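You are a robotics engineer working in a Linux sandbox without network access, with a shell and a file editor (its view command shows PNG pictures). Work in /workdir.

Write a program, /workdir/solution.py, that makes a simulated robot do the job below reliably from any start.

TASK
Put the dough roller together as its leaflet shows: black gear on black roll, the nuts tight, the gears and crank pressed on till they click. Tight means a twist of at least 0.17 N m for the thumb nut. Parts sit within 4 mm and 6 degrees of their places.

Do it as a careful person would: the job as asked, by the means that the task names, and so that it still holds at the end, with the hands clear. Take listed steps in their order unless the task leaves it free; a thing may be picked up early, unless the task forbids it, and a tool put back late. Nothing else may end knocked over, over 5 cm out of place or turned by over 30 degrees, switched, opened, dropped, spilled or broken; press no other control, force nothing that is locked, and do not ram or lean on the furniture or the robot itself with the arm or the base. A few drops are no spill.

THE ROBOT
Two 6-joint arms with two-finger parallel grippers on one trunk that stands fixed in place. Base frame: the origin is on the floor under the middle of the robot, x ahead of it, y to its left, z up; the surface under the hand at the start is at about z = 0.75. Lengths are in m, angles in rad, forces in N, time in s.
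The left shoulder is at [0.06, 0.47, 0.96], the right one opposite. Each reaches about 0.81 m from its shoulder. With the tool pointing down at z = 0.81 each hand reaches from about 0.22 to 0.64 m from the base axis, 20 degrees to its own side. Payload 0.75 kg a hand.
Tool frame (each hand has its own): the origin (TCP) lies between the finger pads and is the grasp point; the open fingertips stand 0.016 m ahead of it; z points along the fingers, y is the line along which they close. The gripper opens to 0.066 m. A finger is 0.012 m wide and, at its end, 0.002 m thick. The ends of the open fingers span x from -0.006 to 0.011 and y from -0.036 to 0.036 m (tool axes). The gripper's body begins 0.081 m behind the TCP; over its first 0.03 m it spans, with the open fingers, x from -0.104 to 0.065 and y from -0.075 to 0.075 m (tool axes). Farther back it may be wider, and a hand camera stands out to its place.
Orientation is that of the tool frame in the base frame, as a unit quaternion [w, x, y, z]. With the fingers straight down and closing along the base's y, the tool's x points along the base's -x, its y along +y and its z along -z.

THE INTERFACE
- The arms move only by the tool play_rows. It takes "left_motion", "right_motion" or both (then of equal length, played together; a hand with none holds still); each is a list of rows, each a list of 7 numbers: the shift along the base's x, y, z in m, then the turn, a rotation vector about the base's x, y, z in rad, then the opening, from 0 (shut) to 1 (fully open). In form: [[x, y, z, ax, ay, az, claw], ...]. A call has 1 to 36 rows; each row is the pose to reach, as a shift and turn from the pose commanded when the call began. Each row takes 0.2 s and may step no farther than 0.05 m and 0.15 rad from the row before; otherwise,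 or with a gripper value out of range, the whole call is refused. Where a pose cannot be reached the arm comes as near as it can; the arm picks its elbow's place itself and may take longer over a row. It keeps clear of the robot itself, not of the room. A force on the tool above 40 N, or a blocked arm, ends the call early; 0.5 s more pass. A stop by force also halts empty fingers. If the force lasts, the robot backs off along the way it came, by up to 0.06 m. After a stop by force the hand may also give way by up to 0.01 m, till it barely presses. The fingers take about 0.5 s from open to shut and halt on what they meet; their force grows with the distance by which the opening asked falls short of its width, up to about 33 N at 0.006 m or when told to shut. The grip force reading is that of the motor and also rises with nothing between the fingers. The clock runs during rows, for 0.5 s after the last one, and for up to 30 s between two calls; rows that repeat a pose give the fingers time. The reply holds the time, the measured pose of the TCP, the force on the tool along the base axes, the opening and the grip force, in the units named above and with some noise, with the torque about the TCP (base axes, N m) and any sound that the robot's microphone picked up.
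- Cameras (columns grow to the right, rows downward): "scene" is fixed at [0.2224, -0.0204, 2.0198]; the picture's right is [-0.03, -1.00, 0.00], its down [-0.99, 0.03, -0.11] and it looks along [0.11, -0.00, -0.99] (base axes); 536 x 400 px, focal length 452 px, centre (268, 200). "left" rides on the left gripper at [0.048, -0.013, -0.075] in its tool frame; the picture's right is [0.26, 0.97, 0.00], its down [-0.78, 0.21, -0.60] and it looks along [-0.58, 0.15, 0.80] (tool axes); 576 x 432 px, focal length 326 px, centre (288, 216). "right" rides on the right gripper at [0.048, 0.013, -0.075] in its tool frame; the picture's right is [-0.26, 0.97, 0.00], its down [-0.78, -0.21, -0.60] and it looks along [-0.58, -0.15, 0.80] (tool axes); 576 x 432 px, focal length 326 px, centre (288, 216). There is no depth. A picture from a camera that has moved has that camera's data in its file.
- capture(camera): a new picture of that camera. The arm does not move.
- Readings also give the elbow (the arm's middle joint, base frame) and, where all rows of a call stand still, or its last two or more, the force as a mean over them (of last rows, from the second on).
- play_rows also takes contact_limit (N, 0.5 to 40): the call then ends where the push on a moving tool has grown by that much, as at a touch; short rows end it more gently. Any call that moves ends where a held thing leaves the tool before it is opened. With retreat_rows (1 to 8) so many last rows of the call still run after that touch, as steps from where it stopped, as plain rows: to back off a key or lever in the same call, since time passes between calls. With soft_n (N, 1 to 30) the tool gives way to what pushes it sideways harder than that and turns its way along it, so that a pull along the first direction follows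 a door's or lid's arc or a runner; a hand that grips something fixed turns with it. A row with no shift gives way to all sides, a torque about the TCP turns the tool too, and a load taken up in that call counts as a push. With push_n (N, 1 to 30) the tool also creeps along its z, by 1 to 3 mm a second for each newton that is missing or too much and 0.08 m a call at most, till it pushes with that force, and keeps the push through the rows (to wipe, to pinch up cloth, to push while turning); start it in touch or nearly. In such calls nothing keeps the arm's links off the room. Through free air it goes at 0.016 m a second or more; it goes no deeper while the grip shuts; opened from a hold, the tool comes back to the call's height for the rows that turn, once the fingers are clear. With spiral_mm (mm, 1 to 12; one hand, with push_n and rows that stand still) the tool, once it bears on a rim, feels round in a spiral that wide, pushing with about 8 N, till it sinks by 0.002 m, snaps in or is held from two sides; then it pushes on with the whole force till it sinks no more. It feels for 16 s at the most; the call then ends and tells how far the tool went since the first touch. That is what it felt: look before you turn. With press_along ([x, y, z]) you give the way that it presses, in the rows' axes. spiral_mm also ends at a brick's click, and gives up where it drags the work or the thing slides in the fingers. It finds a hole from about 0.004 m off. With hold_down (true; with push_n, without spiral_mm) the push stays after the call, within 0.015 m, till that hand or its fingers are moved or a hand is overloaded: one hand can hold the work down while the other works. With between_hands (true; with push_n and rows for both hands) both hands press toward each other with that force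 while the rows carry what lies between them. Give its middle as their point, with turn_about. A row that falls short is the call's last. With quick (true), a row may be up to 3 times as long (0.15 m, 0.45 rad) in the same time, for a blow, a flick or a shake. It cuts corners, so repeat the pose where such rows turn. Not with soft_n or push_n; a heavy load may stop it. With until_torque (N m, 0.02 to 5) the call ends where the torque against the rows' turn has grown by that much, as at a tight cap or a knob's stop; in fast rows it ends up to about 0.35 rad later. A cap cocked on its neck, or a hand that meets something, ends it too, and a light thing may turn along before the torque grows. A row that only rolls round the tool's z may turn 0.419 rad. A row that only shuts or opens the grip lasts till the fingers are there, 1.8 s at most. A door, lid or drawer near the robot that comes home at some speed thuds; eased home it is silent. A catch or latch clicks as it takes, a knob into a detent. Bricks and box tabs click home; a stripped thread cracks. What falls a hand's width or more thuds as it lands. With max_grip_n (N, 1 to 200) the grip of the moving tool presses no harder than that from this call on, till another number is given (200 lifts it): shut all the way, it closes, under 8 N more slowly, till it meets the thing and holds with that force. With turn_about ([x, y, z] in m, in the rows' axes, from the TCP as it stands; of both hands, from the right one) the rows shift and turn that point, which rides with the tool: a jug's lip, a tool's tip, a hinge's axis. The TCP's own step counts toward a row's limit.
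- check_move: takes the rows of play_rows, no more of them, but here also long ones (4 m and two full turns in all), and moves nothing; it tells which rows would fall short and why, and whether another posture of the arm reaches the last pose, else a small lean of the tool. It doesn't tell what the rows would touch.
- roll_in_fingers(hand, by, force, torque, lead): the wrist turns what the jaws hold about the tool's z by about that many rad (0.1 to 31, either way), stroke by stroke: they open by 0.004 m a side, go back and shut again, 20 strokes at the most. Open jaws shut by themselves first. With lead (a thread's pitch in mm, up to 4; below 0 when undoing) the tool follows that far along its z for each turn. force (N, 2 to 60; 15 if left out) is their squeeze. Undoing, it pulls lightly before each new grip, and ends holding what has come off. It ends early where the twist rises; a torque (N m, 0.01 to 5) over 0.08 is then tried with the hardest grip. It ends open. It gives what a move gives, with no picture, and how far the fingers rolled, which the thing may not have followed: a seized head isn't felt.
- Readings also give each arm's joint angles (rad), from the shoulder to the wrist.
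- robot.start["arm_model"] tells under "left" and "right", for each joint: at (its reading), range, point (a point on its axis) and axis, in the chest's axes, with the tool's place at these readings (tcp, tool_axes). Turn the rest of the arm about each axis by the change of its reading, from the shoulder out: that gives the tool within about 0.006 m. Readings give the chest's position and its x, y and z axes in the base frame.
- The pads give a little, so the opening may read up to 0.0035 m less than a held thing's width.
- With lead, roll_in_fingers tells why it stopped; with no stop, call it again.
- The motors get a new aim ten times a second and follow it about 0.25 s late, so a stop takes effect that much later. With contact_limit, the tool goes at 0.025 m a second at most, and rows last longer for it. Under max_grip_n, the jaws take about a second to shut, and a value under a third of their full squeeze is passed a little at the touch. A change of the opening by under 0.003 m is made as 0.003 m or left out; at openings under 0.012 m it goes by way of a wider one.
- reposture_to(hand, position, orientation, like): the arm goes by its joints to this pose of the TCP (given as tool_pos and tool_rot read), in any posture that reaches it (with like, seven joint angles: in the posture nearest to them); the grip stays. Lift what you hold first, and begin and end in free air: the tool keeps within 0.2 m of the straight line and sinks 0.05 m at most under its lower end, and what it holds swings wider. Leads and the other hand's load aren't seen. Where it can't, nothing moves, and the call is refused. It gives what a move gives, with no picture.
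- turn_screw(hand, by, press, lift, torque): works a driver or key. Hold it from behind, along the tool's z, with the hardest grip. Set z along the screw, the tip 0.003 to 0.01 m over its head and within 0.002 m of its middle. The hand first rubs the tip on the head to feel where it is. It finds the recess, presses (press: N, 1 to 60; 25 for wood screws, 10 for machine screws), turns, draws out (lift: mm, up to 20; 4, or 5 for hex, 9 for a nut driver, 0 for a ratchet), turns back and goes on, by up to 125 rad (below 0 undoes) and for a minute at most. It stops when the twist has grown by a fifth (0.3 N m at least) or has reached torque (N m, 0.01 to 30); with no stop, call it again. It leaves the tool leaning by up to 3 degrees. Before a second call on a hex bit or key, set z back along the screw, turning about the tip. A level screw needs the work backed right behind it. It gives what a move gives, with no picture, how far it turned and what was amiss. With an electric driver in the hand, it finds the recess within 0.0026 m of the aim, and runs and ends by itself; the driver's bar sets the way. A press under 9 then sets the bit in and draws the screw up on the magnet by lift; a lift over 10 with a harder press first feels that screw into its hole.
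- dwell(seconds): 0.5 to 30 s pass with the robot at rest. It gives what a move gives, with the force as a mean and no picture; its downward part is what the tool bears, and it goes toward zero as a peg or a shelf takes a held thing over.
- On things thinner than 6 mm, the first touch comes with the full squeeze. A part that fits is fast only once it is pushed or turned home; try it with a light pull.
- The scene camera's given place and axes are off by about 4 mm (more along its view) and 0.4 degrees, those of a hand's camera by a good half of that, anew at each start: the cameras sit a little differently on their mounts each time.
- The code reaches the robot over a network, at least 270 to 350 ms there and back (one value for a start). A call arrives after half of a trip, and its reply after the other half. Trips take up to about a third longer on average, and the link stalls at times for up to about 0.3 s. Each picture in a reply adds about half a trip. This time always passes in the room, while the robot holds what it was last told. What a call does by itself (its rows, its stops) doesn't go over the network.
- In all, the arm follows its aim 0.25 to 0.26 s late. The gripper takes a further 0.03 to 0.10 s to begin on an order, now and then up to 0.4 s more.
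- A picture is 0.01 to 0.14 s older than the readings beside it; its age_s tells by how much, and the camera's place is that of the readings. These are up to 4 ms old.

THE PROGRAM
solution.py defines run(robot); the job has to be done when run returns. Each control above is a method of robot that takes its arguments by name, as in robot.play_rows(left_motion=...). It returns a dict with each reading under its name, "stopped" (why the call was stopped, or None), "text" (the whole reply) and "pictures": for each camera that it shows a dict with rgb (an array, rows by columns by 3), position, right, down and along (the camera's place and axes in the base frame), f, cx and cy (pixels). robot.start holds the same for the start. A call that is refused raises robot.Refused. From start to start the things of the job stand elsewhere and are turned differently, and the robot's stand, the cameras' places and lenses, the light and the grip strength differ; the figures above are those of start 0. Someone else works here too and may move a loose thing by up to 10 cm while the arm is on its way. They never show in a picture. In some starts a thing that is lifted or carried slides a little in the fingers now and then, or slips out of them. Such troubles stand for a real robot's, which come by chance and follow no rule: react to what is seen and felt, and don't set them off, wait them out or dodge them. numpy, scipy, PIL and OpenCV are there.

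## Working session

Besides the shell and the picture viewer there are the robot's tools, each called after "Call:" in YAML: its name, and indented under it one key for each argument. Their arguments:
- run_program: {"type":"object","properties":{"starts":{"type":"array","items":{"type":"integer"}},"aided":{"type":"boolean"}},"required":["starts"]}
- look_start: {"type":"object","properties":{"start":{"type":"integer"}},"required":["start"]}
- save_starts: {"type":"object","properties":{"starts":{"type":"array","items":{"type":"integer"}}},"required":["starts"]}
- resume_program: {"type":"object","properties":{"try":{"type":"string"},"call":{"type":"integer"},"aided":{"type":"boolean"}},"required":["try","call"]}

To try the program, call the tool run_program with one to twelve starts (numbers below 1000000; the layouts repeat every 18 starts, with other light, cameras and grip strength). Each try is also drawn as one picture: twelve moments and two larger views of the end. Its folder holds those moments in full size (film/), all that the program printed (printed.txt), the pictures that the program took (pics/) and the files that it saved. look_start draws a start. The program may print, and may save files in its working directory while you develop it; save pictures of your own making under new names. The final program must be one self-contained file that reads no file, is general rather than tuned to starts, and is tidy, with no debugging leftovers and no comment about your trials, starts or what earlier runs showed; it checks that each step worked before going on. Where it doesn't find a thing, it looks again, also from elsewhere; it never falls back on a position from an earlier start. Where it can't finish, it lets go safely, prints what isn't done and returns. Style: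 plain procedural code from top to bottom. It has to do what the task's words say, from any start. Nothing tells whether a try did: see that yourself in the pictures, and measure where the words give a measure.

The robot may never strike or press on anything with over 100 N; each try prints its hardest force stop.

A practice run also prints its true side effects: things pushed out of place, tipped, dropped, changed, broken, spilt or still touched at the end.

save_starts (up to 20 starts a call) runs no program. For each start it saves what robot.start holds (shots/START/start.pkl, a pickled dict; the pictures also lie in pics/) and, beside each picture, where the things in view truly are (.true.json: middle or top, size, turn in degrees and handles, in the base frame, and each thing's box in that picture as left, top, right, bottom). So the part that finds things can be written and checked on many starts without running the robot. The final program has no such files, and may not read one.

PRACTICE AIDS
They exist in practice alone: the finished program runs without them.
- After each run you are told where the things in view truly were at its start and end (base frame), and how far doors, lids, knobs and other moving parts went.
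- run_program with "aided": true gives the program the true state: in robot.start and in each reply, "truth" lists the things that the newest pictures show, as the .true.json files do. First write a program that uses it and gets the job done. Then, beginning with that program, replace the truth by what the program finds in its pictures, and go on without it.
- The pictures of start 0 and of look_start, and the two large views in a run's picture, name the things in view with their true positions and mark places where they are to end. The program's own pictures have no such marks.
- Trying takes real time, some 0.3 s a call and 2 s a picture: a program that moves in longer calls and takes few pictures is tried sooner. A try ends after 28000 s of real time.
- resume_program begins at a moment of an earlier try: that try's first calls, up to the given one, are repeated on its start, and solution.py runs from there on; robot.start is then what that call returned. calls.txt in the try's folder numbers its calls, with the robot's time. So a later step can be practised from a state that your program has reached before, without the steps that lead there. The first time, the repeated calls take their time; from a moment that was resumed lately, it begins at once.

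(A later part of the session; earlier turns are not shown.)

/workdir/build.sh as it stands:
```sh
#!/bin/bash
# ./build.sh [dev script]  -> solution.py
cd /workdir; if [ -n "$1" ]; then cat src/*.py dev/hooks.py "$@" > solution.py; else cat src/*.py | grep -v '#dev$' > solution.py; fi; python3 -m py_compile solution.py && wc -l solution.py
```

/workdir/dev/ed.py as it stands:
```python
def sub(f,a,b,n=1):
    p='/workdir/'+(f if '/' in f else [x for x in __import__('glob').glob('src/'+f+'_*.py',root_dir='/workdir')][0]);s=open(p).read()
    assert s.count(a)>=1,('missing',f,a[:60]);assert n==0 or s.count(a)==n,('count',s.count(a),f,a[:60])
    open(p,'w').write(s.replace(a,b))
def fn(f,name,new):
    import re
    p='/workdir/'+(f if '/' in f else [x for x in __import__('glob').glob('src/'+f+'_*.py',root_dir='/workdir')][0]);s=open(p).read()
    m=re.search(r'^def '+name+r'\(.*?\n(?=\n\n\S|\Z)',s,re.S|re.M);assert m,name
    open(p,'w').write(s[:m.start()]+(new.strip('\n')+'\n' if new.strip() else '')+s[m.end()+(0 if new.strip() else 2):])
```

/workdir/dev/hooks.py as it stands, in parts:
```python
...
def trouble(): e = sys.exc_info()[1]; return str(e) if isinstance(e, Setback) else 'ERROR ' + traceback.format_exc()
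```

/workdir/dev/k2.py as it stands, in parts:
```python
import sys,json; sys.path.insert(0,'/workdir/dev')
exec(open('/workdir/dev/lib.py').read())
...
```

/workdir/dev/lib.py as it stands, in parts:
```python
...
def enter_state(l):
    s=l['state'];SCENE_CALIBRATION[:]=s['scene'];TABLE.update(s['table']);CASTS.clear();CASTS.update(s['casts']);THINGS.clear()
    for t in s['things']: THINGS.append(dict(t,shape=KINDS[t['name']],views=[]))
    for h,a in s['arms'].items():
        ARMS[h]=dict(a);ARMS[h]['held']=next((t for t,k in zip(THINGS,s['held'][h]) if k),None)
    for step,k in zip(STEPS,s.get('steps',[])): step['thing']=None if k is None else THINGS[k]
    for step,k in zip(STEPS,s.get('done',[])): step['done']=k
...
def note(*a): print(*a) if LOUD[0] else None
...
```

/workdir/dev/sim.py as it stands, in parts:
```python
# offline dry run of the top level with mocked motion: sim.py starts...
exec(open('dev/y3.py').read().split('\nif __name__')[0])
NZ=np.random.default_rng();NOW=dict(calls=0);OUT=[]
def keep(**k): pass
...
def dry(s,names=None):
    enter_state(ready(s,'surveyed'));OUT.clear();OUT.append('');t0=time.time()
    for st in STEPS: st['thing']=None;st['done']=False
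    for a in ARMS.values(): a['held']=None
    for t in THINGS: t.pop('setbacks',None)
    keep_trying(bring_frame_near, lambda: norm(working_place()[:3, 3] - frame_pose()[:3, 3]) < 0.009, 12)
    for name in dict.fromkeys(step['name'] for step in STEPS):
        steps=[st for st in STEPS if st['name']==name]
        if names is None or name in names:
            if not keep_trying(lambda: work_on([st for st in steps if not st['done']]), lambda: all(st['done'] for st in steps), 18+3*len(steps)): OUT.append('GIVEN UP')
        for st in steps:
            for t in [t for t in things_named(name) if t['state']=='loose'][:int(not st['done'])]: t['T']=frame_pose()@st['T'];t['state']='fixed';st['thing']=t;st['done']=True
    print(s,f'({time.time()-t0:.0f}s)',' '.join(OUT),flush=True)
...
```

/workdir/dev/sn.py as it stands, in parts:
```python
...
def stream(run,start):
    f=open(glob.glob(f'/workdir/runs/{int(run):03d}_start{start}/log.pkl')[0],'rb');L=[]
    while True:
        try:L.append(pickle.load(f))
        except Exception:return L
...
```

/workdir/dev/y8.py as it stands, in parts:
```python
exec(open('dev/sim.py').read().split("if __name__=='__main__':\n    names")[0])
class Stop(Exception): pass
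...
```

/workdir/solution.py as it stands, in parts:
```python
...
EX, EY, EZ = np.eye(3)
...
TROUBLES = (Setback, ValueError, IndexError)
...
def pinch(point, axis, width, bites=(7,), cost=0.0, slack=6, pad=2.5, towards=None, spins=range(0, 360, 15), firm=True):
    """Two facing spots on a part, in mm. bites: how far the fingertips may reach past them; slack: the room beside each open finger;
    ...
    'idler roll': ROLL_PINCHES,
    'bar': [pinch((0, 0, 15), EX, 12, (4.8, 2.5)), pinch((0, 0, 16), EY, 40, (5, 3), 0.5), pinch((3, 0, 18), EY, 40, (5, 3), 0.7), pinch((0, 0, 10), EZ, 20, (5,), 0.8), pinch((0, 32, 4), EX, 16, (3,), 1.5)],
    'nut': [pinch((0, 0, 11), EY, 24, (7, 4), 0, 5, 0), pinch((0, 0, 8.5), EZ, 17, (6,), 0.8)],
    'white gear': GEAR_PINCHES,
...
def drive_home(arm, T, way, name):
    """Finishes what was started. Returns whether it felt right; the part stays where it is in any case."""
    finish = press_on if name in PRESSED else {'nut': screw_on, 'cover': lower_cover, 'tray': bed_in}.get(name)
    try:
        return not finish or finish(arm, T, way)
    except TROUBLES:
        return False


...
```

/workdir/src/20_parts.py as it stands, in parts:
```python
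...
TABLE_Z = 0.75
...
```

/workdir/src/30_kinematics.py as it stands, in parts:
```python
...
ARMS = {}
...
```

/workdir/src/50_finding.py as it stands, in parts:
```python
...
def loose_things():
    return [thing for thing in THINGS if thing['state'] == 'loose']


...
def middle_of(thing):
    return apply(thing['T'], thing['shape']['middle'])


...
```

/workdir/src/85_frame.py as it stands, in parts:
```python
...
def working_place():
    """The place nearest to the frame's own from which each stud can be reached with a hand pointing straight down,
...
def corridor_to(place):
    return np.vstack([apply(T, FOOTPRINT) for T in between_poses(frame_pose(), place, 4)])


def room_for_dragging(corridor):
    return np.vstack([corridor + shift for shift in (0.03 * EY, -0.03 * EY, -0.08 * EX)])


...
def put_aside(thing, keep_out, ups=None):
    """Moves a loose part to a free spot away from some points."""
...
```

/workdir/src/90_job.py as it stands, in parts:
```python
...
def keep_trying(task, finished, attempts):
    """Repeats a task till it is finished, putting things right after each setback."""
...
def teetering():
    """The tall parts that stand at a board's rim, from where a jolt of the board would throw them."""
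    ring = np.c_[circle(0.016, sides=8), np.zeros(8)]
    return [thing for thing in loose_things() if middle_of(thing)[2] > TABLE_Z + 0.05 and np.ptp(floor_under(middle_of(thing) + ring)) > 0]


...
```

```bash
cd /workdir && cat > dev/t19.py <<'E'
exec(open('dev/sim.py').read().split('\nif __name__')[0])
import re
for f in sorted(glob.glob('runs/*/log.pkl')):
    r,s=map(int,re.findall(r'\d+',f))
    if r<19: continue
    try:
        L=stream(r,s);l=[x for x in L if x.get('tag')=='surveyed'][0]
    except Exception as e:
        print(r,s,'none');continue
    enter_state(l);OUT.clear();OUT.append('')
    for a in ARMS.values(): a['held']=None
    tt=teetering();print(r,s,[(t['shape']['name'],middle_of(t).round(3)) for t in tt],[ (t['shape']['name'],round(middle_of(t)[2]-TABLE_Z,3)) for t in loose_things() if middle_of(t)[2]>TABLE_Z+0.04])
    if tt:
        t=tt[0]
        print(keep_trying(lambda: put_aside(teetering()[0], room_for_dragging(corridor_to(working_place()))), lambda: not teetering(), 3),OUT,middle_of(t),t['T'][2,:3])
E
timeout 550 python3 dev/t19.py
```

```text
19 3 [] [('cover', np.float64(0.065))]
20 2 [('cover', array([ 0.29, -0.46,  0.81]))] [('cover', np.float64(0.065)), ('chute', np.float64(0.051))]
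True ['', 'cover.r1:0>0v'] [ 0.51 -0.56  0.81] [0. 0. 1.]
20 23 [] [('cover', np.float64(0.057))]
20 4 [] [('cover', np.float64(0.057))]
20 5 [] [('cover', np.float64(0.057))]
20 8 [] [('cover', np.float64(0.057))]
21 10 [] [('cover', np.float64(0.065))]
22 12 none
22 14 none
22 7 none
23 14 none
24 14 none
24 7 none
25 31 [] [('cover', np.float64(0.065))]
27 20 none
28 29 none
29 29 none
30 27 none
31 27 none
34 72 none
35 72 none
36 1025 [] []
```

```bash
cd /workdir && python3 dev/lint.py | head -20; ./build.sh; wc solution.py; grep -nE "note\(|snap\(|truth|keep\(|#dev|pickle|open\(|trial|earlier|start [0-9]|layout|print\(" solution.py; awk '{ if (length($0)>170) n++ } END {print n" long lines"}' solution.py; sed -n 1,40p solution.py; grep -n "^ *#" solution.py | cut -c1-220
```

```text
unused local axis in prism
unused local axis in mirrored
unused local v in make_shape
unused local M in postures
unused local s in postures
unused local tool in finger_poses
unused local width in finger_poses
unused local P in arm_balls
unused local shares in arm_balls
unused local shape in fit
unused local others in fit
unused local thing in sightings_of
unused local least in sightings_of
unused local names in things_named
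unused local thing in all_but
unused local axis in resting_turns
unused local yaws in resting_turns
unused local around in best_views
unused local others in judge
unused local width in hand_points
2946 solution.py
  2946  19771 153226 solution.py
2156:def is_open(track, points, tree):
2202:        if option and is_open(option['track'], evenly(cloud_of(shape), 150), tree):
2944:        print(f'Stopped: {trouble}.')
2946:    print('Not done: ' + ', '.join(missing) if missing else 'The dough roller is put together.')
1 long lines
import numpy as np
import cv2
from scipy import ndimage
from scipy.spatial import cKDTree
from scipy.spatial.transform import Rotation

MM = 0.001
EX, EY, EZ = np.eye(3)
RNG = np.random.default_rng(1)


# ---------------------------------------------------------------- poses (4 x 4 matrices)

def turn(vector):
    return cv2.Rodrigues(np.array(vector, float))[0]


def turn_vector(R):
    return Rotation.from_matrix(R).as_rotvec()


def pose(p=(0, 0, 0), R=np.eye(3)):
    T = np.eye(4)
    T[:3, :3], T[:3, 3] = R, p
    return T


def inv(T):
    return pose(-T[:3, :3].T @ T[:3, 3], T[:3, :3].T)


def apply(T, points):
    return np.asarray(points) @ T[:3, :3].T + T[:3, 3]


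def shifted(T, shift):
    return pose(T[:3, 3] + shift, T[:3, :3])


def nudged(T, step, about=None):
12:# ---------------------------------------------------------------- poses (4 x 4 matrices)
61:# ---------------------------------------------------------------- shapes: unions of convex solids, drawn in mm
179:# ---------------------------------------------------------------- what the things look like
180:# All parts are drawn in the frame's axes: x along the rolls toward the gears, y toward the idler roll, z up.
275:# ---------------------------------------------------------------- the arms' geometry
280:# Spread of what is calibrated: joint offsets, bending under load, play in the gears, and the tool's seat.
392:# ---------------------------------------------------------------- pictures
526:# ---------------------------------------------------------------- searching a picture for a shape
627:# ---------------------------------------------------------------- fitting a shape's edges to pictures
727:# ---------------------------------------------------------------- calibration
806:# ---------------------------------------------------------------- finding things on the table
1071:# ---------------------------------------------------------------- keeping clear of things
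1075:# A finger's section at some places along the tool's z: z, x from, x to, y from, y to (y counted from half the opening).
1204:# ---------------------------------------------------------------- moving the arms
1205:# The joints sag under load and stick within a band of friction. Each move aims past its goal by both, and ends with the
1206:# aim back in the middle of the band, so that the arm stays put. What is still missing is learnt as it goes.
1224:# A fit to a useless picture or a search that finds nothing may break down, which is a setback like any other.
1436:# ---------------------------------------------------------------- looking round
1616:# ---------------------------------------------------------------- how the parts are held and where they go
1704:# ---------------------------------------------------------------- planning who carries a part, and by way of where
1711:# An overturned part is set down askew, with one of these directions up, and falls from there into a pose in which it stands.
1874:# ---------------------------------------------------------------- picking up and putting down
2088:# ---------------------------------------------------------------- pushing a part to where it can be gripped
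2244:# ---------------------------------------------------------------- putting parts into their seats
2581:# ---------------------------------------------------------------- bringing the frame within reach
2735:# ---------------------------------------------------------------- the job
```

```bash
cd /workdir && python3 - <<'E'
import sys; sys.path.insert(0,'/workdir/dev')
from ed import *
sub('10','''import numpy as np
import cv2
''','''"""Puts the dough roller together in the leaflet's order: tray, bearing blocks, rolls, clamp bars, thumb nuts, gears, cover, crank,
guard and chute.

The robot looks round, calibrates its arms and cameras on what it sees, and finds each part by fitting the part's edges to the
pictures. It then carries one part at a time to its seat, feels it in, and looks at how it sits before it goes on.
"""
import numpy as np
import cv2
''')
E
./build.sh; awk '{ if (length($0)>160) print NR": "length($0) }' solution.py; python3 -c "import ast;ast.parse(open('/workdir/solution.py').read())"; cat build.sh
```

```text
2952 solution.py
1640: 161
1643: 163
1647: 207
1687: 161
1783: 162
#!/bin/bash
# ./build.sh [dev script]  -> solution.py
cd /workdir; if [ -n "$1" ]; then cat src/*.py dev/hooks.py "$@" > solution.py; else cat src/*.py | grep -v '#dev$' > solution.py; fi; python3 -m py_compile solution.py && wc -l solution.py
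```

```bash
cd /workdir && python3 - <<'E'
import sys; sys.path.insert(0,'/workdir/dev')
from ed import *
sub('70',""" pinch((3, 0, 18), EY, 40, (5, 3), 0.7), pinch((0, 0, 10), EZ, 20, (5,), 0.8),""",""" pinch((3, 0, 18), EY, 40, (5, 3), 0.7),
            pinch((0, 0, 10), EZ, 20, (5,), 0.8),""")
E
./build.sh; cat dev/lint.py | head -30; python3 - <<'E'
import symtable,builtins
src=open('/workdir/solution.py').read()
t=symtable.symtable(src,'s','exec');G={s.get_name() for s in t.get_symbols() if s.is_assigned() or s.is_imported() or s.is_namespace()}
used=set()
def walk(t):
    for s in t.get_symbols():
        if s.is_global() and s.is_referenced():
            used.add(s.get_name())
            if s.get_name() not in G and not hasattr(builtins,s.get_name()): print('undefined',s.get_name(),t.get_name())
    for c in t.get_children(): walk(c)
walk(t);print('unused',G-used)
E
```

```text
2953 solution.py
import ast,builtins,symtable,sys,re
src=open('/workdir/solution.py').read();top=symtable.symtable(src,'s','exec')
defined={s.get_name() for s in top.get_symbols() if s.is_assigned() or s.is_imported() or s.is_namespace()}|set(dir(builtins))|{'BLOB'}
used=set()
def walk(t):
    for s in t.get_symbols():
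        if s.is_referenced() and (s.is_global() or t is top):
            used.add(s.get_name())
            if s.get_name() not in defined: print('undefined',s.get_name(),'in',t.get_name())
        if t is not top and s.is_local() and not s.is_referenced() and not t.get_children() and s.get_name()!='_' and not s.get_name().startswith('.'): print('unused local',s.get_name(),'in',t.get_name())
    for c in t.get_children(): walk(c)
walk(top)
print('unused',sorted(defined-used-set(dir(builtins))))
tree=ast.parse(src);F={n.name:n for n in tree.body if isinstance(n,ast.FunctionDef)}
for n in ast.walk(tree):
    if isinstance(n,ast.Call) and isinstance(n.func,ast.Name) and n.func.id in F and not any(isinstance(a,ast.Starred) for a in n.args):
        a=F[n.func.id].args;k=len(n.args)+sum(1 for w in n.keywords if w.arg in [x.arg for x in a.args])
        if k<len(a.args)-len(a.defaults) or (len(n.args)>len(a.args) and not a.vararg): print('arity',n.func.id,n.lineno)
unused {'across_x', 'run'}
```

```bash
cd /workdir && python3 - <<'E'
import sys; sys.path.insert(0,'/workdir/dev')
from ed import *
sub('90',"""        except TROUBLES:
            note('SETBACK', trouble())  #dev
            troubled = True""","""        except TROUBLES as setback:
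            note('SETBACK', trouble())  #dev
            print(f'Setback: {setback}.')
            troubled = True""")
E
./build.sh; python3 dev/lint.py | grep -v "unused local"; cp solution.py bak/final_v1.py
```

```text
2954 solution.py
unused ['BLOB', 'across_x', 'run']
```

Call:
run_program:
  starts: [2000,2001,2002,2003,2004,2005,2006,2007,2008,2009,2010,2011]

```text
start 2000: the program ran to its end; ended at 3166 s after 1469 calls; force stops 0; side effects: none; picture: runs/041_start2000/film.png
truly, at the start (base frame, m): roller frame middle [0.462, 0.05, 0.807], turned -88.0 degrees; flour catcher middle [0.623, -0.127, 0.764], turned -14.0 degrees; finger guard middle [0.671, 0.253, 0.752], turned -99.0 degrees; feed chute middle [0.563, 0.331, 0.803], turned -87.0 degrees; bearing block middle [0.303, -0.22, 0.771], turned -153.0 degrees; clamp bar middle [0.399, -0.25, 0.768], turned -73.0 degrees; bearing block middle [0.304, -0.066, 0.763], turned -55.0 degrees; clamp bar middle [0.373, -0.356, 0.768], turned -90.0 degrees; drive roll middle [0.315, 0.316, 0.779], turned -176.0 degrees; idler roll middle [0.376, 0.334, 0.779], turned -176.0 degrees; gear cover middle [0.293, -0.457, 0.814], turned 155.0 degrees; thumb nut middle [0.466, -0.372, 0.766], turned 117.0 degrees; thumb nut middle [0.403, -0.546, 0.758], turned -1.0 degrees; thumb nut middle [0.663, -0.441, 0.758], turned -162.0 degrees; thumb nut middle [0.407, -0.133, 0.758], turned -23.0 degrees; white roll gear middle [0.444, -0.415, 0.775], turned -180.0 degrees
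truly, at the end (base frame, m): roller frame middle [0.403, 0.009, 0.807], turned -91.0 degrees; flour catcher middle [0.404, 0.007, 0.771], turned -91.0 degrees; finger guard middle [0.37, 0.008, 0.838], turned -91.0 degrees; feed chute middle [0.452, 0.007, 0.853], turned -91.0 degrees; bearing block middle [0.404, 0.079, 0.829], turned 89.0 degrees; clamp bar middle [0.401, -0.062, 0.852], turned 89.0 degrees; bearing block middle [0.402, -0.061, 0.829], turned 89.0 degrees; clamp bar middle [0.404, 0.079, 0.852], turned -91.0 degrees; drive roll middle [0.387, -0.015, 0.834], turned -1.0 degrees; idler roll middle [0.419, -0.002, 0.834], turned -1.0 degrees; gear cover middle [0.402, -0.09, 0.818], turned -91.0 degrees; thumb nut middle [0.446, -0.062, 0.858], turned 73.0 degrees; thumb nut middle [0.36, 0.079, 0.858], turned 83.0 degrees; thumb nut middle [0.448, 0.078, 0.858], turned -120.0 degrees; thumb nut middle [0.358, -0.061, 0.858], turned 127.0 degrees; hand crank middle [0.387, -0.133, 0.808], turned -1.0 degrees
The dough roller is put together.

start 2001: the program ran to its end; ended at 7205 s after 2686 calls; force stops 12, the hardest at 63 N; side effects: ro cover on the floor; picture: runs/041_start2001/film.png
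truly, at the start (base frame, m): roller frame middle [0.525, 0.04, 0.807], turned -90.0 degrees; flour catcher middle [0.627, -0.169, 0.767], turned -67.0 degrees; finger guard middle [0.526, 0.197, 0.762], turned -169.0 degrees; feed chute middle [0.386, 0.169, 0.781], turned -13.0 degrees; bearing block middle [0.369, -0.018, 0.763], turned 92.0 degrees; clamp bar middle [0.385, -0.156, 0.768], turned 78.0 degrees; bearing block middle [0.693, -0.333, 0.769], turned -24.0 degrees; clamp bar middle [0.442, -0.326, 0.768], turned -87.0 degrees; drive roll middle [0.368, 0.317, 0.779], turned 180.0 degrees; idler roll middle [0.43, 0.33, 0.779], turned 180.0 degrees; gear cover middle [0.589, -0.437, 0.814], turned 172.0 degrees; thumb nut middle [0.353, -0.08, 0.758], turned -33.0 degrees; thumb nut middle [0.545, -0.284, 0.766], turned 141.0 degrees; thumb nut middle [0.505, -0.115, 0.762], turned -11.0 degrees; thumb nut middle [0.679, -0.481, 0.762], turned 4.0 degrees; white roll gear middle [0.515, -0.382, 0.775], turned -177.0 degrees
truly, at the end (base frame, m): roller frame middle [0.359, -0.052, 0.807], turned -105.0 degrees; flour catcher middle [0.36, -0.055, 0.771], turned -105.0 degrees; finger guard middle [0.561, 0.483, 0.752], turned 157.0 degrees; feed chute middle [0.739, 0.262, 0.765], turned 30.0 degrees; bearing block middle [0.342, -0.119, 0.829], turned 75.0 degrees; clamp bar middle [0.377, 0.016, 0.852], turned 74.0 degrees; bearing block middle [0.378, 0.015, 0.829], turned -105.0 degrees; clamp bar middle [0.342, -0.12, 0.852], turned -105.0 degrees; drive roll middle [0.339, -0.071, 0.834], turned -15.0 degrees; idler roll middle [0.373, -0.066, 0.834], turned 165.0 degrees; gear cover middle [0.263, -0.466, 0.016], turned -18.0 degrees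; thumb nut middle [0.299, -0.108, 0.858], turned 117.0 degrees; thumb nut middle [0.384, -0.131, 0.858], turned -5.0 degrees; thumb nut middle [0.335, 0.027, 0.858], turned -99.0 degrees; thumb nut middle [0.42, 0.004, 0.858], turned 146.0 degrees; white roll gear middle [0.32, -0.141, 0.834], turned 165.0 degrees
Setback: stopped: stopped in row 1 (left hand): the held thing left the tool; the commanded pose is now the measured one.
Setback: stopped: stopped in row 6 (left hand): the held thing left the tool; the commanded pose is now the measured one.
Setback: stopped: stopped in row 5 (right hand): the arm was blocked; the commanded pose is now the measured one.
Setback: the fingers missed the white gear.
Setback: stopped: stopped in row 5 (right hand): the arm was blocked; the commanded pose is now the measured one.
Setback: stopped: stopped in row 9 (right hand): the force on the tool passed its limit at 58 N (the readings are from after the stop); the commanded pose is now the measured one.
Setback: stopped: stopped in row 10 (right hand): the force on the tool passed its limit at 57 N (the readings are from after the stop); the commanded pose is now the measured one.
Setback: stopped: stopped in row 7 (right hand): the force on the tool passed its limit at 41 N (the readings are from after the stop); the commanded pose is now the measured one.
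Setback: the crank is not to be found.
Setback: the crank is not to be found.
Setback: the crank is not to be found.
Setback: the crank is not where it was.
Setback: stopped: stopped in row 31 (right hand): the arm was blocked (hand on something outside); the commanded pose is now the measured one.
Setback: stopped: stopped in row 4 (right hand): the force on the tool passed its limit at 47 N (the readings are from after the stop); the commanded pose is now the measured one.
Setback: the crank is not where it was.
Setback: the frame is not where it was.
Setback: the crank is not where it was.
Not done: guard, chute

start 2002: the program ran to its end; ended at 2864 s after 1314 calls; force stops 0; side effects: none; picture: runs/041_start2002/film.png
truly, at the start (base frame, m): roller frame middle [0.467, -0.006, 0.807], turned -85.0 degrees; flour catcher middle [0.518, -0.23, 0.767], turned -166.0 degrees; finger guard middle [0.31, -0.059, 0.752], turned 117.0 degrees; feed chute middle [0.607, 0.282, 0.774], turned 127.0 degrees; bearing block middle [0.35, -0.205, 0.77], turned -16.0 degrees; clamp bar middle [0.309, -0.516, 0.768], turned -108.0 degrees; bearing block middle [0.734, -0.387, 0.763], turned 29.0 degrees; clamp bar middle [0.375, -0.4, 0.768], turned -90.0 degrees; drive roll middle [0.303, 0.274, 0.779], turned -180.0 degrees; idler roll middle [0.365, 0.289, 0.779], turned -180.0 degrees; gear cover middle [0.685, -0.594, 0.806], turned -176.0 degrees; thumb nut middle [0.516, -0.458, 0.766], turned -58.0 degrees; thumb nut middle [0.393, -0.609, 0.758], turned 147.0 degrees; thumb nut middle [0.293, -0.257, 0.766], turned -89.0 degrees; thumb nut middle [0.28, -0.645, 0.758], turned -167.0 degrees; white roll gear middle [0.445, -0.46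, 0.775], turned 180.0 degrees
truly, at the end (base frame, m): roller frame middle [0.396, -0.002, 0.807], turned -91.0 degrees; flour catcher middle [0.398, -0.003, 0.771], turned 89.0 degrees; finger guard middle [0.362, -0.001, 0.837], turned -91.0 degrees; feed chute middle [0.445, -0.002, 0.853], turned -91.0 degrees; bearing block middle [0.394, -0.072, 0.829], turned -91.0 degrees; clamp bar middle [0.397, 0.068, 0.852], turned 89.0 degrees; bearing block middle [0.397, 0.068, 0.829], turned 89.0 degrees; clamp bar middle [0.395, -0.072, 0.852], turned 89.0 degrees; drive roll middle [0.379, -0.025, 0.834], turned -1.0 degrees; idler roll middle [0.41, -0.012, 0.834], turned -1.0 degrees; gear cover middle [0.395, -0.1, 0.818], turned -91.0 degrees; thumb nut middle [0.351, -0.071, 0.858], turned -124.0 degrees; thumb nut middle [0.439, -0.073, 0.858], turned -124.0 degrees; thumb nut middle [0.353, 0.069, 0.858], turned 81.0 degrees; thumb nut middle [0.441, 0.067, 0.858], turned -61.0 degrees; white roll gear middle [0.378, -0.097, 0.834], turned 179.0 degrees
The dough roller is put together.

start 2003: the program ran to its end; ended at 3143 s after 1504 calls; force stops 0; side effects: none; picture: runs/041_start2003/film.png
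truly, at the start (base frame, m): roller frame middle [0.522, -0.029, 0.807], turned -84.0 degrees; flour catcher middle [0.722, -0.234, 0.764], turned -175.0 degrees; finger guard middle [0.602, 0.378, 0.756], turned -3.0 degrees; feed chute middle [0.67, 0.274, 0.769], turned -60.0 degrees; bearing block middle [0.36, 0.015, 0.763], turned -136.0 degrees; clamp bar middle [0.323, -0.565, 0.76], turned -6.0 degrees; bearing block middle [0.566, -0.516, 0.771], turned 176.0 degrees; clamp bar middle [0.452, -0.371, 0.768], turned -91.0 degrees; drive roll middle [0.368, 0.274, 0.779], turned -179.0 degrees; idler roll middle [0.43, 0.289, 0.779], turned -179.0 degrees; gear cover middle [0.491, -0.608, 0.806], turned 89.0 degrees; thumb nut middle [0.432, -0.326, 0.766], turned 14.0 degrees; thumb nut middle [0.356, -0.274, 0.762], turned -123.0 degrees; thumb nut middle [0.565, -0.448, 0.766], turned -154.0 degrees; thumb nut middle [0.417, -0.566, 0.758], turned 39.0 degrees; white roll gear middle [0.521, -0.432, 0.775], turned 179.0 degrees
truly, at the end (base frame, m): roller frame middle [0.409, -0.007, 0.807], turned -89.0 degrees; flour catcher middle [0.409, -0.009, 0.771], turned 91.0 degrees; finger guard middle [0.376, -0.008, 0.838], turned -89.0 degrees; feed chute middle [0.458, -0.007, 0.853], turned -89.0 degrees; bearing block middle [0.408, 0.064, 0.829], turned 91.0 degrees; clamp bar middle [0.41, 0.064, 0.852], turned 91.0 degrees; bearing block middle [0.411, -0.076, 0.829], turned 91.0 degrees; clamp bar middle [0.411, -0.076, 0.852], turned 91.0 degrees; drive roll middle [0.394, -0.03, 0.834], turned 1.0 degrees; idler roll middle [0.426, -0.017, 0.834], turned 1.0 degrees; gear cover middle [0.411, -0.105, 0.818], turned -89.0 degrees;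 thumb nut middle [0.454, -0.076, 0.858], turned -144.0 degrees; thumb nut middle [0.365, 0.063, 0.858], turned 1.0 degrees; thumb nut middle [0.366, -0.077, 0.858], turned 25.0 degrees; thumb nut middle [0.453, 0.064, 0.858], turned 40.0 degrees; white roll gear middle [0.395, -0.102, 0.834], turned -179.0 degrees
Setback: the tray has turned too far in the fingers.
Setback: the fingers missed the white gear.
Setback: the chute is not where it was.
The dough roller is put together.

start 2004: the program ran to its end; ended at 2959 s after 1333 calls; force stops 0; side effects: none; picture: runs/041_start2004/film.png
truly, at the start (base frame, m): roller frame middle [0.51, 0.052, 0.807], turned -89.0 degrees; flour catcher middle [0.564, -0.214, 0.767], turned -11.0 degrees; finger guard middle [0.508, 0.416, 0.772], turned 155.0 degrees; feed chute middle [0.724, 0.278, 0.765], turned -178.0 degrees; bearing block middle [0.359, -0.096, 0.763], turned 68.0 degrees; clamp bar middle [0.6, -0.577, 0.76], turned -48.0 degrees; bearing block middle [0.342, -0.26, 0.771], turned 123.0 degrees; clamp bar middle [0.425, -0.35, 0.768], turned -90.0 degrees; drive roll middle [0.377, 0.331, 0.779], turned -176.0 degrees; idler roll middle [0.438, 0.349, 0.779], turned -176.0 degrees; gear cover middle [0.569, -0.453, 0.814], turned -5.0 degrees; thumb nut middle [0.53, -0.337, 0.766], turned -137.0 degrees; thumb nut middle [0.379, -0.575, 0.758], turned 39.0 degrees; thumb nut middle [0.409, -0.162, 0.766], turned 140.0 degrees; thumb nut middle [0.358, -0.42, 0.766], turned -98.0 degrees; white roll gear middle [0.495, -0.41, 0.775], turned -180.0 degrees
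truly, at the end (base frame, m): roller frame middle [0.404, 0.013, 0.807], turned -91.0 degrees; flour catcher middle [0.404, 0.01, 0.771], turned -91.0 degrees; finger guard middle [0.371, 0.013, 0.837], turned -91.0 degrees; feed chute middle [0.453, 0.011, 0.853], turned -91.0 degrees; bearing block middle [0.402, -0.057, 0.829], turned 89.0 degrees; clamp bar middle [0.405, 0.083, 0.852], turned 89.0 degrees; bearing block middle [0.405, 0.083, 0.829], turned -91.0 degrees; clamp bar middle [0.403, -0.057, 0.852], turned -91.0 degrees; drive roll middle [0.387, -0.01, 0.834], turned -1.0 degrees; idler roll middle [0.419, 0.003, 0.834], turned -1.0 degrees; gear cover middle [0.402, -0.085, 0.818], turned -91.0 degrees; thumb nut middle [0.447, -0.058, 0.858], turned 152.0 degrees; thumb nut middle [0.449, 0.082, 0.858], turned 97.0 degrees; thumb nut middle [0.359, -0.056, 0.858], turned 26.0 degrees; thumb nut middle [0.361, 0.084, 0.858], turned 123.0 degrees; white roll gear middle [0.386, -0.082, 0.834], turned -1.0 degrees
Setback: the fingers missed the cover.
The dough roller is put together.

start 2005: the program ran to its end; ended at 2883 s after 1298 calls; force stops 0; side effects: none; picture: runs/041_start2005/film.png
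truly, at the start (base frame, m): roller frame middle [0.464, 0.044, 0.807], turned -96.0 degrees; flour catcher middle [0.57, -0.196, 0.767], turned -178.0 degrees; finger guard middle [0.705, 0.325, 0.752], turned -100.0 degrees; feed chute middle [0.633, 0.162, 0.765], turned 124.0 degrees; bearing block middle [0.29, -0.178, 0.771], turned -128.0 degrees; clamp bar middle [0.424, -0.53, 0.764], turned -120.0 degrees; bearing block middle [0.724, -0.287, 0.763], turned 4.0 degrees; clamp bar middle [0.375, -0.35, 0.768], turned -90.0 degrees; drive roll middle [0.315, 0.334, 0.779], turned -178.0 degrees; idler roll middle [0.377, 0.35, 0.779], turned -178.0 degrees; gear cover middle [0.44, -0.181, 0.814], turned -10.0 degrees; thumb nut middle [0.431, -0.286, 0.766], turned 91.0 degrees; thumb nut middle [0.564, -0.446, 0.766], turned -22.0 degrees; thumb nut middle [0.533, -0.599, 0.758], turned 147.0 degrees; thumb nut middle [0.368, -0.282, 0.766], turned -73.0 degrees; white roll gear middle [0.445, -0.41, 0.775], turned -180.0 degrees
truly, at the end (base frame, m): roller frame middle [0.401, 0.011, 0.807], turned -92.0 degrees; flour catcher middle [0.403, 0.009, 0.771], turned 88.0 degrees; finger guard middle [0.368, 0.011, 0.838], turned -92.0 degrees; feed chute middle [0.45, 0.009, 0.853], turned -92.0 degrees; bearing block middle [0.399, -0.059, 0.829], turned 88.0 degrees; clamp bar middle [0.403, 0.081, 0.852], turned 88.0 degrees; clamp bar middle [0.399, -0.06, 0.852], turned -92.0 degrees; drive roll middle [0.385, -0.013, 0.834], turned -2.0 degrees; idler roll middle [0.417, 0.0, 0.834], turned -2.0 degrees; gear cover middle [0.398, -0.088, 0.818], turned -92.0 degrees; thumb nut middle [0.36, 0.082, 0.858], turned -6.0 degrees; thumb nut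 middle [0.355, -0.058, 0.858], turned 139.0 degrees; thumb nut middle [0.448, 0.079, 0.858], turned -101.0 degrees; thumb nut middle [0.443, -0.061, 0.858], turned 109.0 degrees; white roll gear middle [0.383, -0.085, 0.834], turned -2.0 degrees; black roll gear middle [0.414, -0.086, 0.834], turned -2.0 degrees
Setback: no free way.
The dough roller is put together.

start 2006: the program ran to its end; ended at 9902 s after 3621 calls; force stops 0; side effects: ro bar on the floor; picture: runs/041_start2006/film.png
truly, at the start (base frame, m): roller frame middle [0.458, 0.047, 0.807], turned -90.0 degrees; flour catcher middle [0.608, -0.197, 0.767], turned 73.0 degrees; finger guard middle [0.494, 0.331, 0.788], turned -86.0 degrees; feed chute middle [0.581, 0.172, 0.769], turned 107.0 degrees; bearing block middle [0.679, -0.317, 0.763], turned 41.0 degrees; clamp bar middle [0.252, -0.258, 0.758], turned 172.0 degrees; bearing block middle [0.33, 0.008, 0.763], turned -171.0 degrees; clamp bar middle [0.375, -0.35, 0.768], turned -90.0 degrees; drive roll middle [0.321, 0.319, 0.779], turned -176.0 degrees; idler roll middle [0.382, 0.337, 0.779], turned -176.0 degrees; gear cover middle [0.717, -0.415, 0.806], turned -101.0 degrees; thumb nut middle [0.591, -0.533, 0.758], turned -52.0 degrees; thumb nut middle [0.392, -0.292, 0.766], turned 111.0 degrees; thumb nut middle [0.446, -0.222, 0.766], turned -157.0 degrees; thumb nut middle [0.302, -0.538, 0.758], turned -98.0 degrees; white roll gear middle [0.445, -0.41, 0.775], turned 180.0 degrees
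truly, at the end (base frame, m): roller frame middle [0.399, 0.015, 0.807], turned -90.0 degrees; flour catcher middle [0.401, 0.013, 0.771], turned 90.0 degrees; finger guard middle [0.493, 0.331, 0.788], turned -86.0 degrees; feed chute middle [0.581, 0.172, 0.769], turned 107.0 degrees; bearing block middle [0.399, -0.054, 0.829], turned 90.0 degrees; bearing block middle [0.4, 0.085, 0.829], turned 90.0 degrees; clamp bar middle [0.4, -0.054, 0.852], turned -90.0 degrees; drive roll middle [0.383, -0.01, 0.834], turned 0.0 degrees; idler roll middle [0.415, 0.002, 0.834], turned 0.0 degrees; gear cover middle [0.717, -0.415, 0.806], turned -101.0 degrees; thumb nut middle [0.591, -0.533, 0.758], turned -52.0 degrees; thumb nut middle [0.392, -0.292, 0.766], turned 111.0 degrees; thumb nut middle [0.446, -0.222, 0.766], turned -157.0 degrees; thumb nut middle [0.302, -0.538, 0.758], turned -98.0 degrees; white roll gear middle [0.445, -0.41, 0.775], turned 180.0 degrees; black roll gear middle [0.445, -0.47, 0.775], turned 180.0 degrees
Setback: stopped: stopped in row 5 (left hand): the held thing left the tool; the commanded pose is now the measured one.
Setback: stopped: stopped in row 8 (right hand): the held thing left the tool; the commanded pose is now the measured one.
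Setback: the bar is not to be found.
Setback: the bar is not to be found.
Setback: the bar is not to be found.
Setback: the bar is not to be found.
Setback: the bar is not to be found.
Setback: the bar is not to be found.
Setback: the bar is not to be found.
Setback: the bar is not to be found.
Setback: the bar is not to be found.
Setback: the bar is not to be found.
Setback: the bar is not to be found.
Setback: the bar is not to be found.
Setback: the bar is not to be found.
Setback: the bar is not to be found.
Setback: the bar is not to be found.
Setback: the bar is not to be found.
Setback: the bar is not to be found.
Setback: the bar is not to be found.
Setback: the bar is not to be found.
Setback: the bar is not to be found.
Setback: the bar is not to be found.
Setback: the bar is not to be found.
Setback: the bar is not to be found.
Setback: the bar is not to be found.
Setback: the bar is not to be found.
Setback: the bar is not to be found.
Setback: the bar is not to be found.
Setback: the bar is not to be found.
Not done: bar, nut, nut, nut, nut, black gear, white gear, cover, crank, guard, chute

start 2007: the program ran to its end; ended at 3163 s after 1427 calls; force stops 0; side effects: none; picture: runs/041_start2007/film.png
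truly, at the start (base frame, m): roller frame middle [0.504, -0.018, 0.807], turned -95.0 degrees; flour catcher middle [0.681, -0.084, 0.759], turned 106.0 degrees; finger guard middle [0.671, 0.073, 0.752], turned 37.0 degrees; feed chute middle [0.691, 0.279, 0.769], turned -121.0 degrees; bearing block middle [0.366, -0.484, 0.771], turned -37.0 degrees; clamp bar middle [0.371, -0.324, 0.768], turned -4.0 degrees; bearing block middle [0.36, -0.144, 0.763], turned 147.0 degrees; clamp bar middle [0.425, -0.4, 0.768], turned -90.0 degrees; drive roll middle [0.387, 0.31, 0.779], turned 172.0 degrees; idler roll middle [0.45, 0.316, 0.779], turned 172.0 degrees; gear cover middle [0.571, -0.525, 0.814], turned -163.0 degrees; thumb nut middle [0.475, -0.294, 0.766], turned -80.0 degrees; thumb nut middle [0.757, -0.427, 0.758], turned 11.0 degrees; thumb nut middle [0.419, -0.334, 0.766], turned 20.0 degrees; thumb nut middle [0.674, -0.378, 0.761], turned -29.0 degrees; white roll gear middle [0.495, -0.46, 0.775], turned 180.0 degrees
truly, at the end (base frame, m): roller frame middle [0.403, 0.0, 0.807], turned -90.0 degrees; flour catcher middle [0.402, -0.002, 0.771], turned 91.0 degrees; finger guard middle [0.37, 0.001, 0.837], turned -90.0 degrees; feed chute middle [0.452, 0.001, 0.853], turned -90.0 degrees; bearing block middle [0.402, 0.07, 0.829], turned -89.0 degrees; clamp bar middle [0.404, -0.069, 0.852], turned -90.0 degrees; bearing block middle [0.404, -0.07, 0.829], turned -90.0 degrees; clamp bar middle [0.403, 0.071, 0.852], turned -90.0 degrees; drive roll middle [0.388, -0.024, 0.834], turned -179.0 degrees; idler roll middle [0.419, -0.01, 0.834], turned 1.0 degrees; gear cover middle [0.404, -0.098, 0.818], turned -90.0 degrees; thumb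 nut middle [0.447, -0.07, 0.858], turned 144.0 degrees; thumb nut middle [0.359, 0.07, 0.858], turned -24.0 degrees; thumb nut middle [0.359, -0.07, 0.858], turned -94.0 degrees; thumb nut middle [0.447, 0.07, 0.858], turned -59.0 degrees; hand crank middle [0.387, -0.142, 0.808], turned -179.0 degrees
The dough roller is put together.

start 2008: the program ran to its end; ended at 3269 s after 1480 calls; force stops 0; side effects: none; picture: runs/041_start2008/film.png
truly, at the start (base frame, m): roller frame middle [0.522, -0.027, 0.807], turned -92.0 degrees; flour catcher middle [0.365, -0.05, 0.759], turned 162.0 degrees; finger guard middle [0.517, 0.392, 0.756], turned 30.0 degrees; feed chute middle [0.665, 0.236, 0.782], turned 65.0 degrees; bearing block middle [0.328, -0.285, 0.769], turned -25.0 degrees; clamp bar middle [0.425, -0.35, 0.768], turned -90.0 degrees; bearing block middle [0.714, -0.163, 0.763], turned 28.0 degrees; clamp bar middle [0.425, -0.4, 0.768], turned -90.0 degrees; drive roll middle [0.379, 0.259, 0.779], turned -174.0 degrees; idler roll middle [0.439, 0.28, 0.779], turned -174.0 degrees; gear cover middle [0.509, -0.267, 0.814], turned 147.0 degrees; thumb nut middle [0.322, -0.162, 0.758], turned 21.0 degrees; thumb nut middle [0.4, -0.615, 0.758], turned -109.0 degrees; thumb nut middle [0.6, -0.593, 0.758], turned 52.0 degrees; thumb nut middle [0.684, -0.436, 0.762], turned 83.0 degrees; white roll gear middle [0.495, -0.46, 0.775], turned 180.0 degrees
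truly, at the end (base frame, m): roller frame middle [0.406, -0.008, 0.807], turned -90.0 degrees; flour catcher middle [0.407, -0.008, 0.771], turned 90.0 degrees; finger guard middle [0.372, -0.008, 0.837], turned -90.0 degrees; feed chute middle [0.455, -0.007, 0.853], turned -90.0 degrees; bearing block middle [0.406, -0.077, 0.829], turned 90.0 degrees; clamp bar middle [0.407, -0.077, 0.852], turned 91.0 degrees; bearing block middle [0.405, 0.063, 0.829], turned 90.0 degrees; clamp bar middle [0.406, 0.063, 0.852], turned -90.0 degrees; drive roll middle [0.389, -0.031, 0.834], turned 0.0 degrees; idler roll middle [0.421, -0.018, 0.834], turned 0.0 degrees; gear cover middle [0.406, -0.106, 0.818], turned -90.0 degrees; thumb nut middle [0.45, -0.078, 0.858], turned -50.0 degrees; thumb nut middle [0.362, 0.062, 0.858], turned -20.0 degrees; thumb nut middle [0.362, -0.078, 0.858], turned -157.0 degrees; thumb nut middle [0.45, 0.062, 0.858], turned -86.0 degrees; white roll gear middle [0.39, -0.103, 0.834], turned 180.0 degrees
Setback: stopped: stopped in row 6 (right hand): the held thing left the tool; the commanded pose is now the measured one.
The dough roller is put together.

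start 2009: the program ran to its end; ended at 3339 s after 1532 calls; force stops 0; side effects: none; picture: runs/041_start2009/film.png
truly, at the start (base frame, m): roller frame middle [0.447, 0.042, 0.807], turned -89.0 degrees; flour catcher middle [0.577, -0.543, 0.763], turned -96.0 degrees; finger guard middle [0.651, 0.074, 0.752], turned -62.0 degrees; feed chute middle [0.612, 0.388, 0.775], turned -171.0 degrees; bearing block middle [0.295, 0.095, 0.763], turned 104.0 degrees; clamp bar middle [0.616, -0.194, 0.768], turned -110.0 degrees; bearing block middle [0.311, -0.104, 0.763], turned 81.0 degrees; clamp bar middle [0.375, -0.35, 0.768], turned -90.0 degrees; drive roll middle [0.303, 0.334, 0.779], turned 178.0 degrees; idler roll middle [0.366, 0.346, 0.779], turned 178.0 degrees; gear cover middle [0.738, -0.296, 0.806], turned 7.0 degrees; thumb nut middle [0.496, -0.193, 0.766], turned -74.0 degrees; thumb nut middle [0.46, -0.53, 0.758], turned 62.0 degrees; thumb nut middle [0.572, -0.26, 0.766], turned 81.0 degrees; thumb nut middle [0.401, -0.296, 0.766], turned 28.0 degrees; white roll gear middle [0.445, -0.41, 0.775], turned 180.0 degrees
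truly, at the end (base frame, m): roller frame middle [0.397, 0.01, 0.807], turned -91.0 degrees; flour catcher middle [0.398, 0.008, 0.771], turned -91.0 degrees; finger guard middle [0.364, 0.01, 0.838], turned -91.0 degrees; feed chute middle [0.446, 0.008, 0.853], turned -91.0 degrees; bearing block middle [0.396, -0.06, 0.829], turned 89.0 degrees; clamp bar middle [0.399, 0.08, 0.852], turned -91.0 degrees; bearing block middle [0.398, 0.08, 0.829], turned -91.0 degrees; clamp bar middle [0.397, -0.061, 0.852], turned 89.0 degrees; drive roll middle [0.381, -0.013, 0.834], turned -1.0 degrees; idler roll middle [0.413, 0.0, 0.834], turned -1.0 degrees; gear cover middle [0.395, -0.088, 0.818], turned -91.0 degrees; thumb nut middle [0.352, -0.059, 0.858], turned -115.0 degrees; thumb nut middle [0.443, 0.079, 0.858], turned -145.0 degrees; thumb nut middle [0.355, 0.081, 0.858], turned -93.0 degrees; thumb nut middle [0.44, -0.061, 0.858], turned -153.0 degrees; white roll gear middle [0.38, -0.085, 0.834], turned -1.0 degrees
Setback: stopped: stopped in row 7 (left hand): the held thing left the tool; the commanded pose is now the measured one.
The dough roller is put together.

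start 2010: the program ran to its end; ended at 3499 s after 1496 calls; force stops 0; side effects: none; picture: runs/041_start2010/film.png
truly, at the start (base frame, m): roller frame middle [0.548, 0.035, 0.807], turned -85.0 degrees; flour catcher middle [0.631, -0.186, 0.767], turned -58.0 degrees; finger guard middle [0.73, 0.306, 0.752], turned 88.0 degrees; feed chute middle [0.706, 0.173, 0.769], turned 60.0 degrees; bearing block middle [0.4, -0.057, 0.763], turned 22.0 degrees; clamp bar middle [0.41, -0.244, 0.768], turned -166.0 degrees; bearing block middle [0.442, -0.523, 0.767], turned -153.0 degrees; clamp bar middle [0.483, -0.345, 0.768], turned -90.0 degrees; drive roll middle [0.411, 0.321, 0.779], turned 178.0 degrees; idler roll middle [0.473, 0.333, 0.779], turned 178.0 degrees; gear cover middle [0.801, -0.405, 0.806], turned 131.0 degrees; thumb nut middle [0.603, -0.577, 0.758], turned -108.0 degrees; thumb nut middle [0.443, -0.435, 0.766], turned -88.0 degrees; thumb nut middle [0.621, -0.494, 0.766], turned -18.0 degrees; thumb nut middle [0.682, -0.392, 0.766], turned -180.0 degrees; white roll gear middle [0.553, -0.405, 0.775], turned 180.0 degrees
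truly, at the end (base frame, m): roller frame middle [0.412, 0.004, 0.807], turned -91.0 degrees; flour catcher middle [0.411, 0.002, 0.771], turned -91.0 degrees; finger guard middle [0.378, 0.004, 0.838], turned -91.0 degrees; feed chute middle [0.461, 0.003, 0.853], turned -91.0 degrees; bearing block middle [0.41, -0.066, 0.829], turned 89.0 degrees; clamp bar middle [0.413, 0.074, 0.852], turned 89.0 degrees; bearing block middle [0.412, 0.074, 0.829], turned -90.0 degrees; clamp bar middle [0.412, -0.066, 0.852], turned 89.0 degrees; drive roll middle [0.395, -0.02, 0.834], turned -1.0 degrees; idler roll middle [0.427, -0.006, 0.834], turned 0.0 degrees; gear cover middle [0.411, -0.094, 0.818], turned -91.0 degrees; thumb nut middle [0.456, 0.073, 0.858], turned -14.0 degrees; thumb nut middle [0.367, -0.066, 0.858], turned 39.0 degrees; thumb nut middle [0.455, -0.067, 0.858], turned -137.0 degrees; thumb nut middle [0.368, 0.074, 0.858], turned 122.0 degrees; white roll gear middle [0.394, -0.092, 0.834], turned 179.0 degrees
The dough roller is put together.

start 2011: the program ran to its end; ended at 3483 s after 1599 calls; force stops 0; side effects: none; picture: runs/041_start2011/film.png
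truly, at the start (base frame, m): roller frame middle [0.557, 0.042, 0.807], turned -86.0 degrees; flour catcher middle [0.534, -0.192, 0.767], turned -38.0 degrees; finger guard middle [0.514, 0.41, 0.772], turned 88.0 degrees; feed chute middle [0.747, 0.424, 0.769], turned -40.0 degrees; bearing block middle [0.41, -0.09, 0.763], turned -46.0 degrees; clamp bar middle [0.734, -0.198, 0.766], turned 138.0 degrees; bearing block middle [0.746, -0.338, 0.766], turned 49.0 degrees; clamp bar middle [0.475, -0.35, 0.768], turned -90.0 degrees; drive roll middle [0.408, 0.338, 0.779], turned -179.0 degrees; idler roll middle [0.469, 0.353, 0.779], turned -179.0 degrees; gear cover middle [0.689, -0.452, 0.814], turned 104.0 degrees; thumb nut middle [0.476, -0.58, 0.758], turned 62.0 degrees; thumb nut middle [0.483, -0.529, 0.758], turned 164.0 degrees; thumb nut middle [0.412, -0.565, 0.758], turned 56.0 degrees; thumb nut middle [0.672, -0.543, 0.758], turned 90.0 degrees; white roll gear middle [0.545, -0.41, 0.775], turned 180.0 degrees
truly, at the end (base frame, m): roller frame middle [0.413, 0.008, 0.807], turned -89.0 degrees; flour catcher middle [0.414, 0.005, 0.771], turned -89.0 degrees; finger guard middle [0.38, 0.006, 0.838], turned -89.0 degrees; feed chute middle [0.463, 0.008, 0.853], turned -89.0 degrees; bearing block middle [0.415, -0.062, 0.829], turned -89.0 degrees; clamp bar middle [0.412, 0.078, 0.852], turned 91.0 degrees; bearing block middle [0.412, 0.078, 0.829], turned 91.0 degrees; clamp bar middle [0.415, -0.061, 0.852], turned 91.0 degrees; drive roll middle [0.398, -0.016, 0.834], turned 1.0 degrees; idler roll middle [0.429, -0.003, 0.834], turned 2.0 degrees; gear cover middle [0.415, -0.09, 0.818], turned -89.0 degrees; thumb nut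 middle [0.368, 0.077, 0.858], turned -154.0 degrees; thumb nut middle [0.371, -0.063, 0.858], turned 159.0 degrees; thumb nut middle [0.459, -0.062, 0.858], turned -157.0 degrees; thumb nut middle [0.456, 0.078, 0.858], turned 161.0 degrees; white roll gear middle [0.4, -0.088, 0.834], turned -179.0 degrees
The dough roller is put together.
```

```bash
cd /workdir; ls runs/041_start2001 runs/041_start2006; ls runs/041_start2001/pics | wc -l; ls runs/041_start2001/pics | head -5;  ls runs/041_start2001/pics | tail -3; grep -v "s capture$\|s play_rows$\|s reposture_to$" runs/041_start2001/calls.txt | cut -c1-170 | head -70; echo; grep -v "s capture$\|s play_rows$\|s reposture_to$" runs/041_start2006/calls.txt | cut -c1-170 | head; df -h /workdir | tail -1
```

```text
runs/041_start2001:
calls.txt
film
film.png
pics
printed.txt
solution.py

runs/041_start2006:
calls.txt
film
film.png
pics
printed.txt
solution.py
1328
000_left.json
000_left.png
000_right.json
000_right.png
000_scene.json
978_left.png
979_left.json
979_left.png
1508 3351.4 s dwell
2275 5645.3 s dwell
2384 5950.2 s dwell

/dev/vda        252G  4.1G   78G   5% /
```

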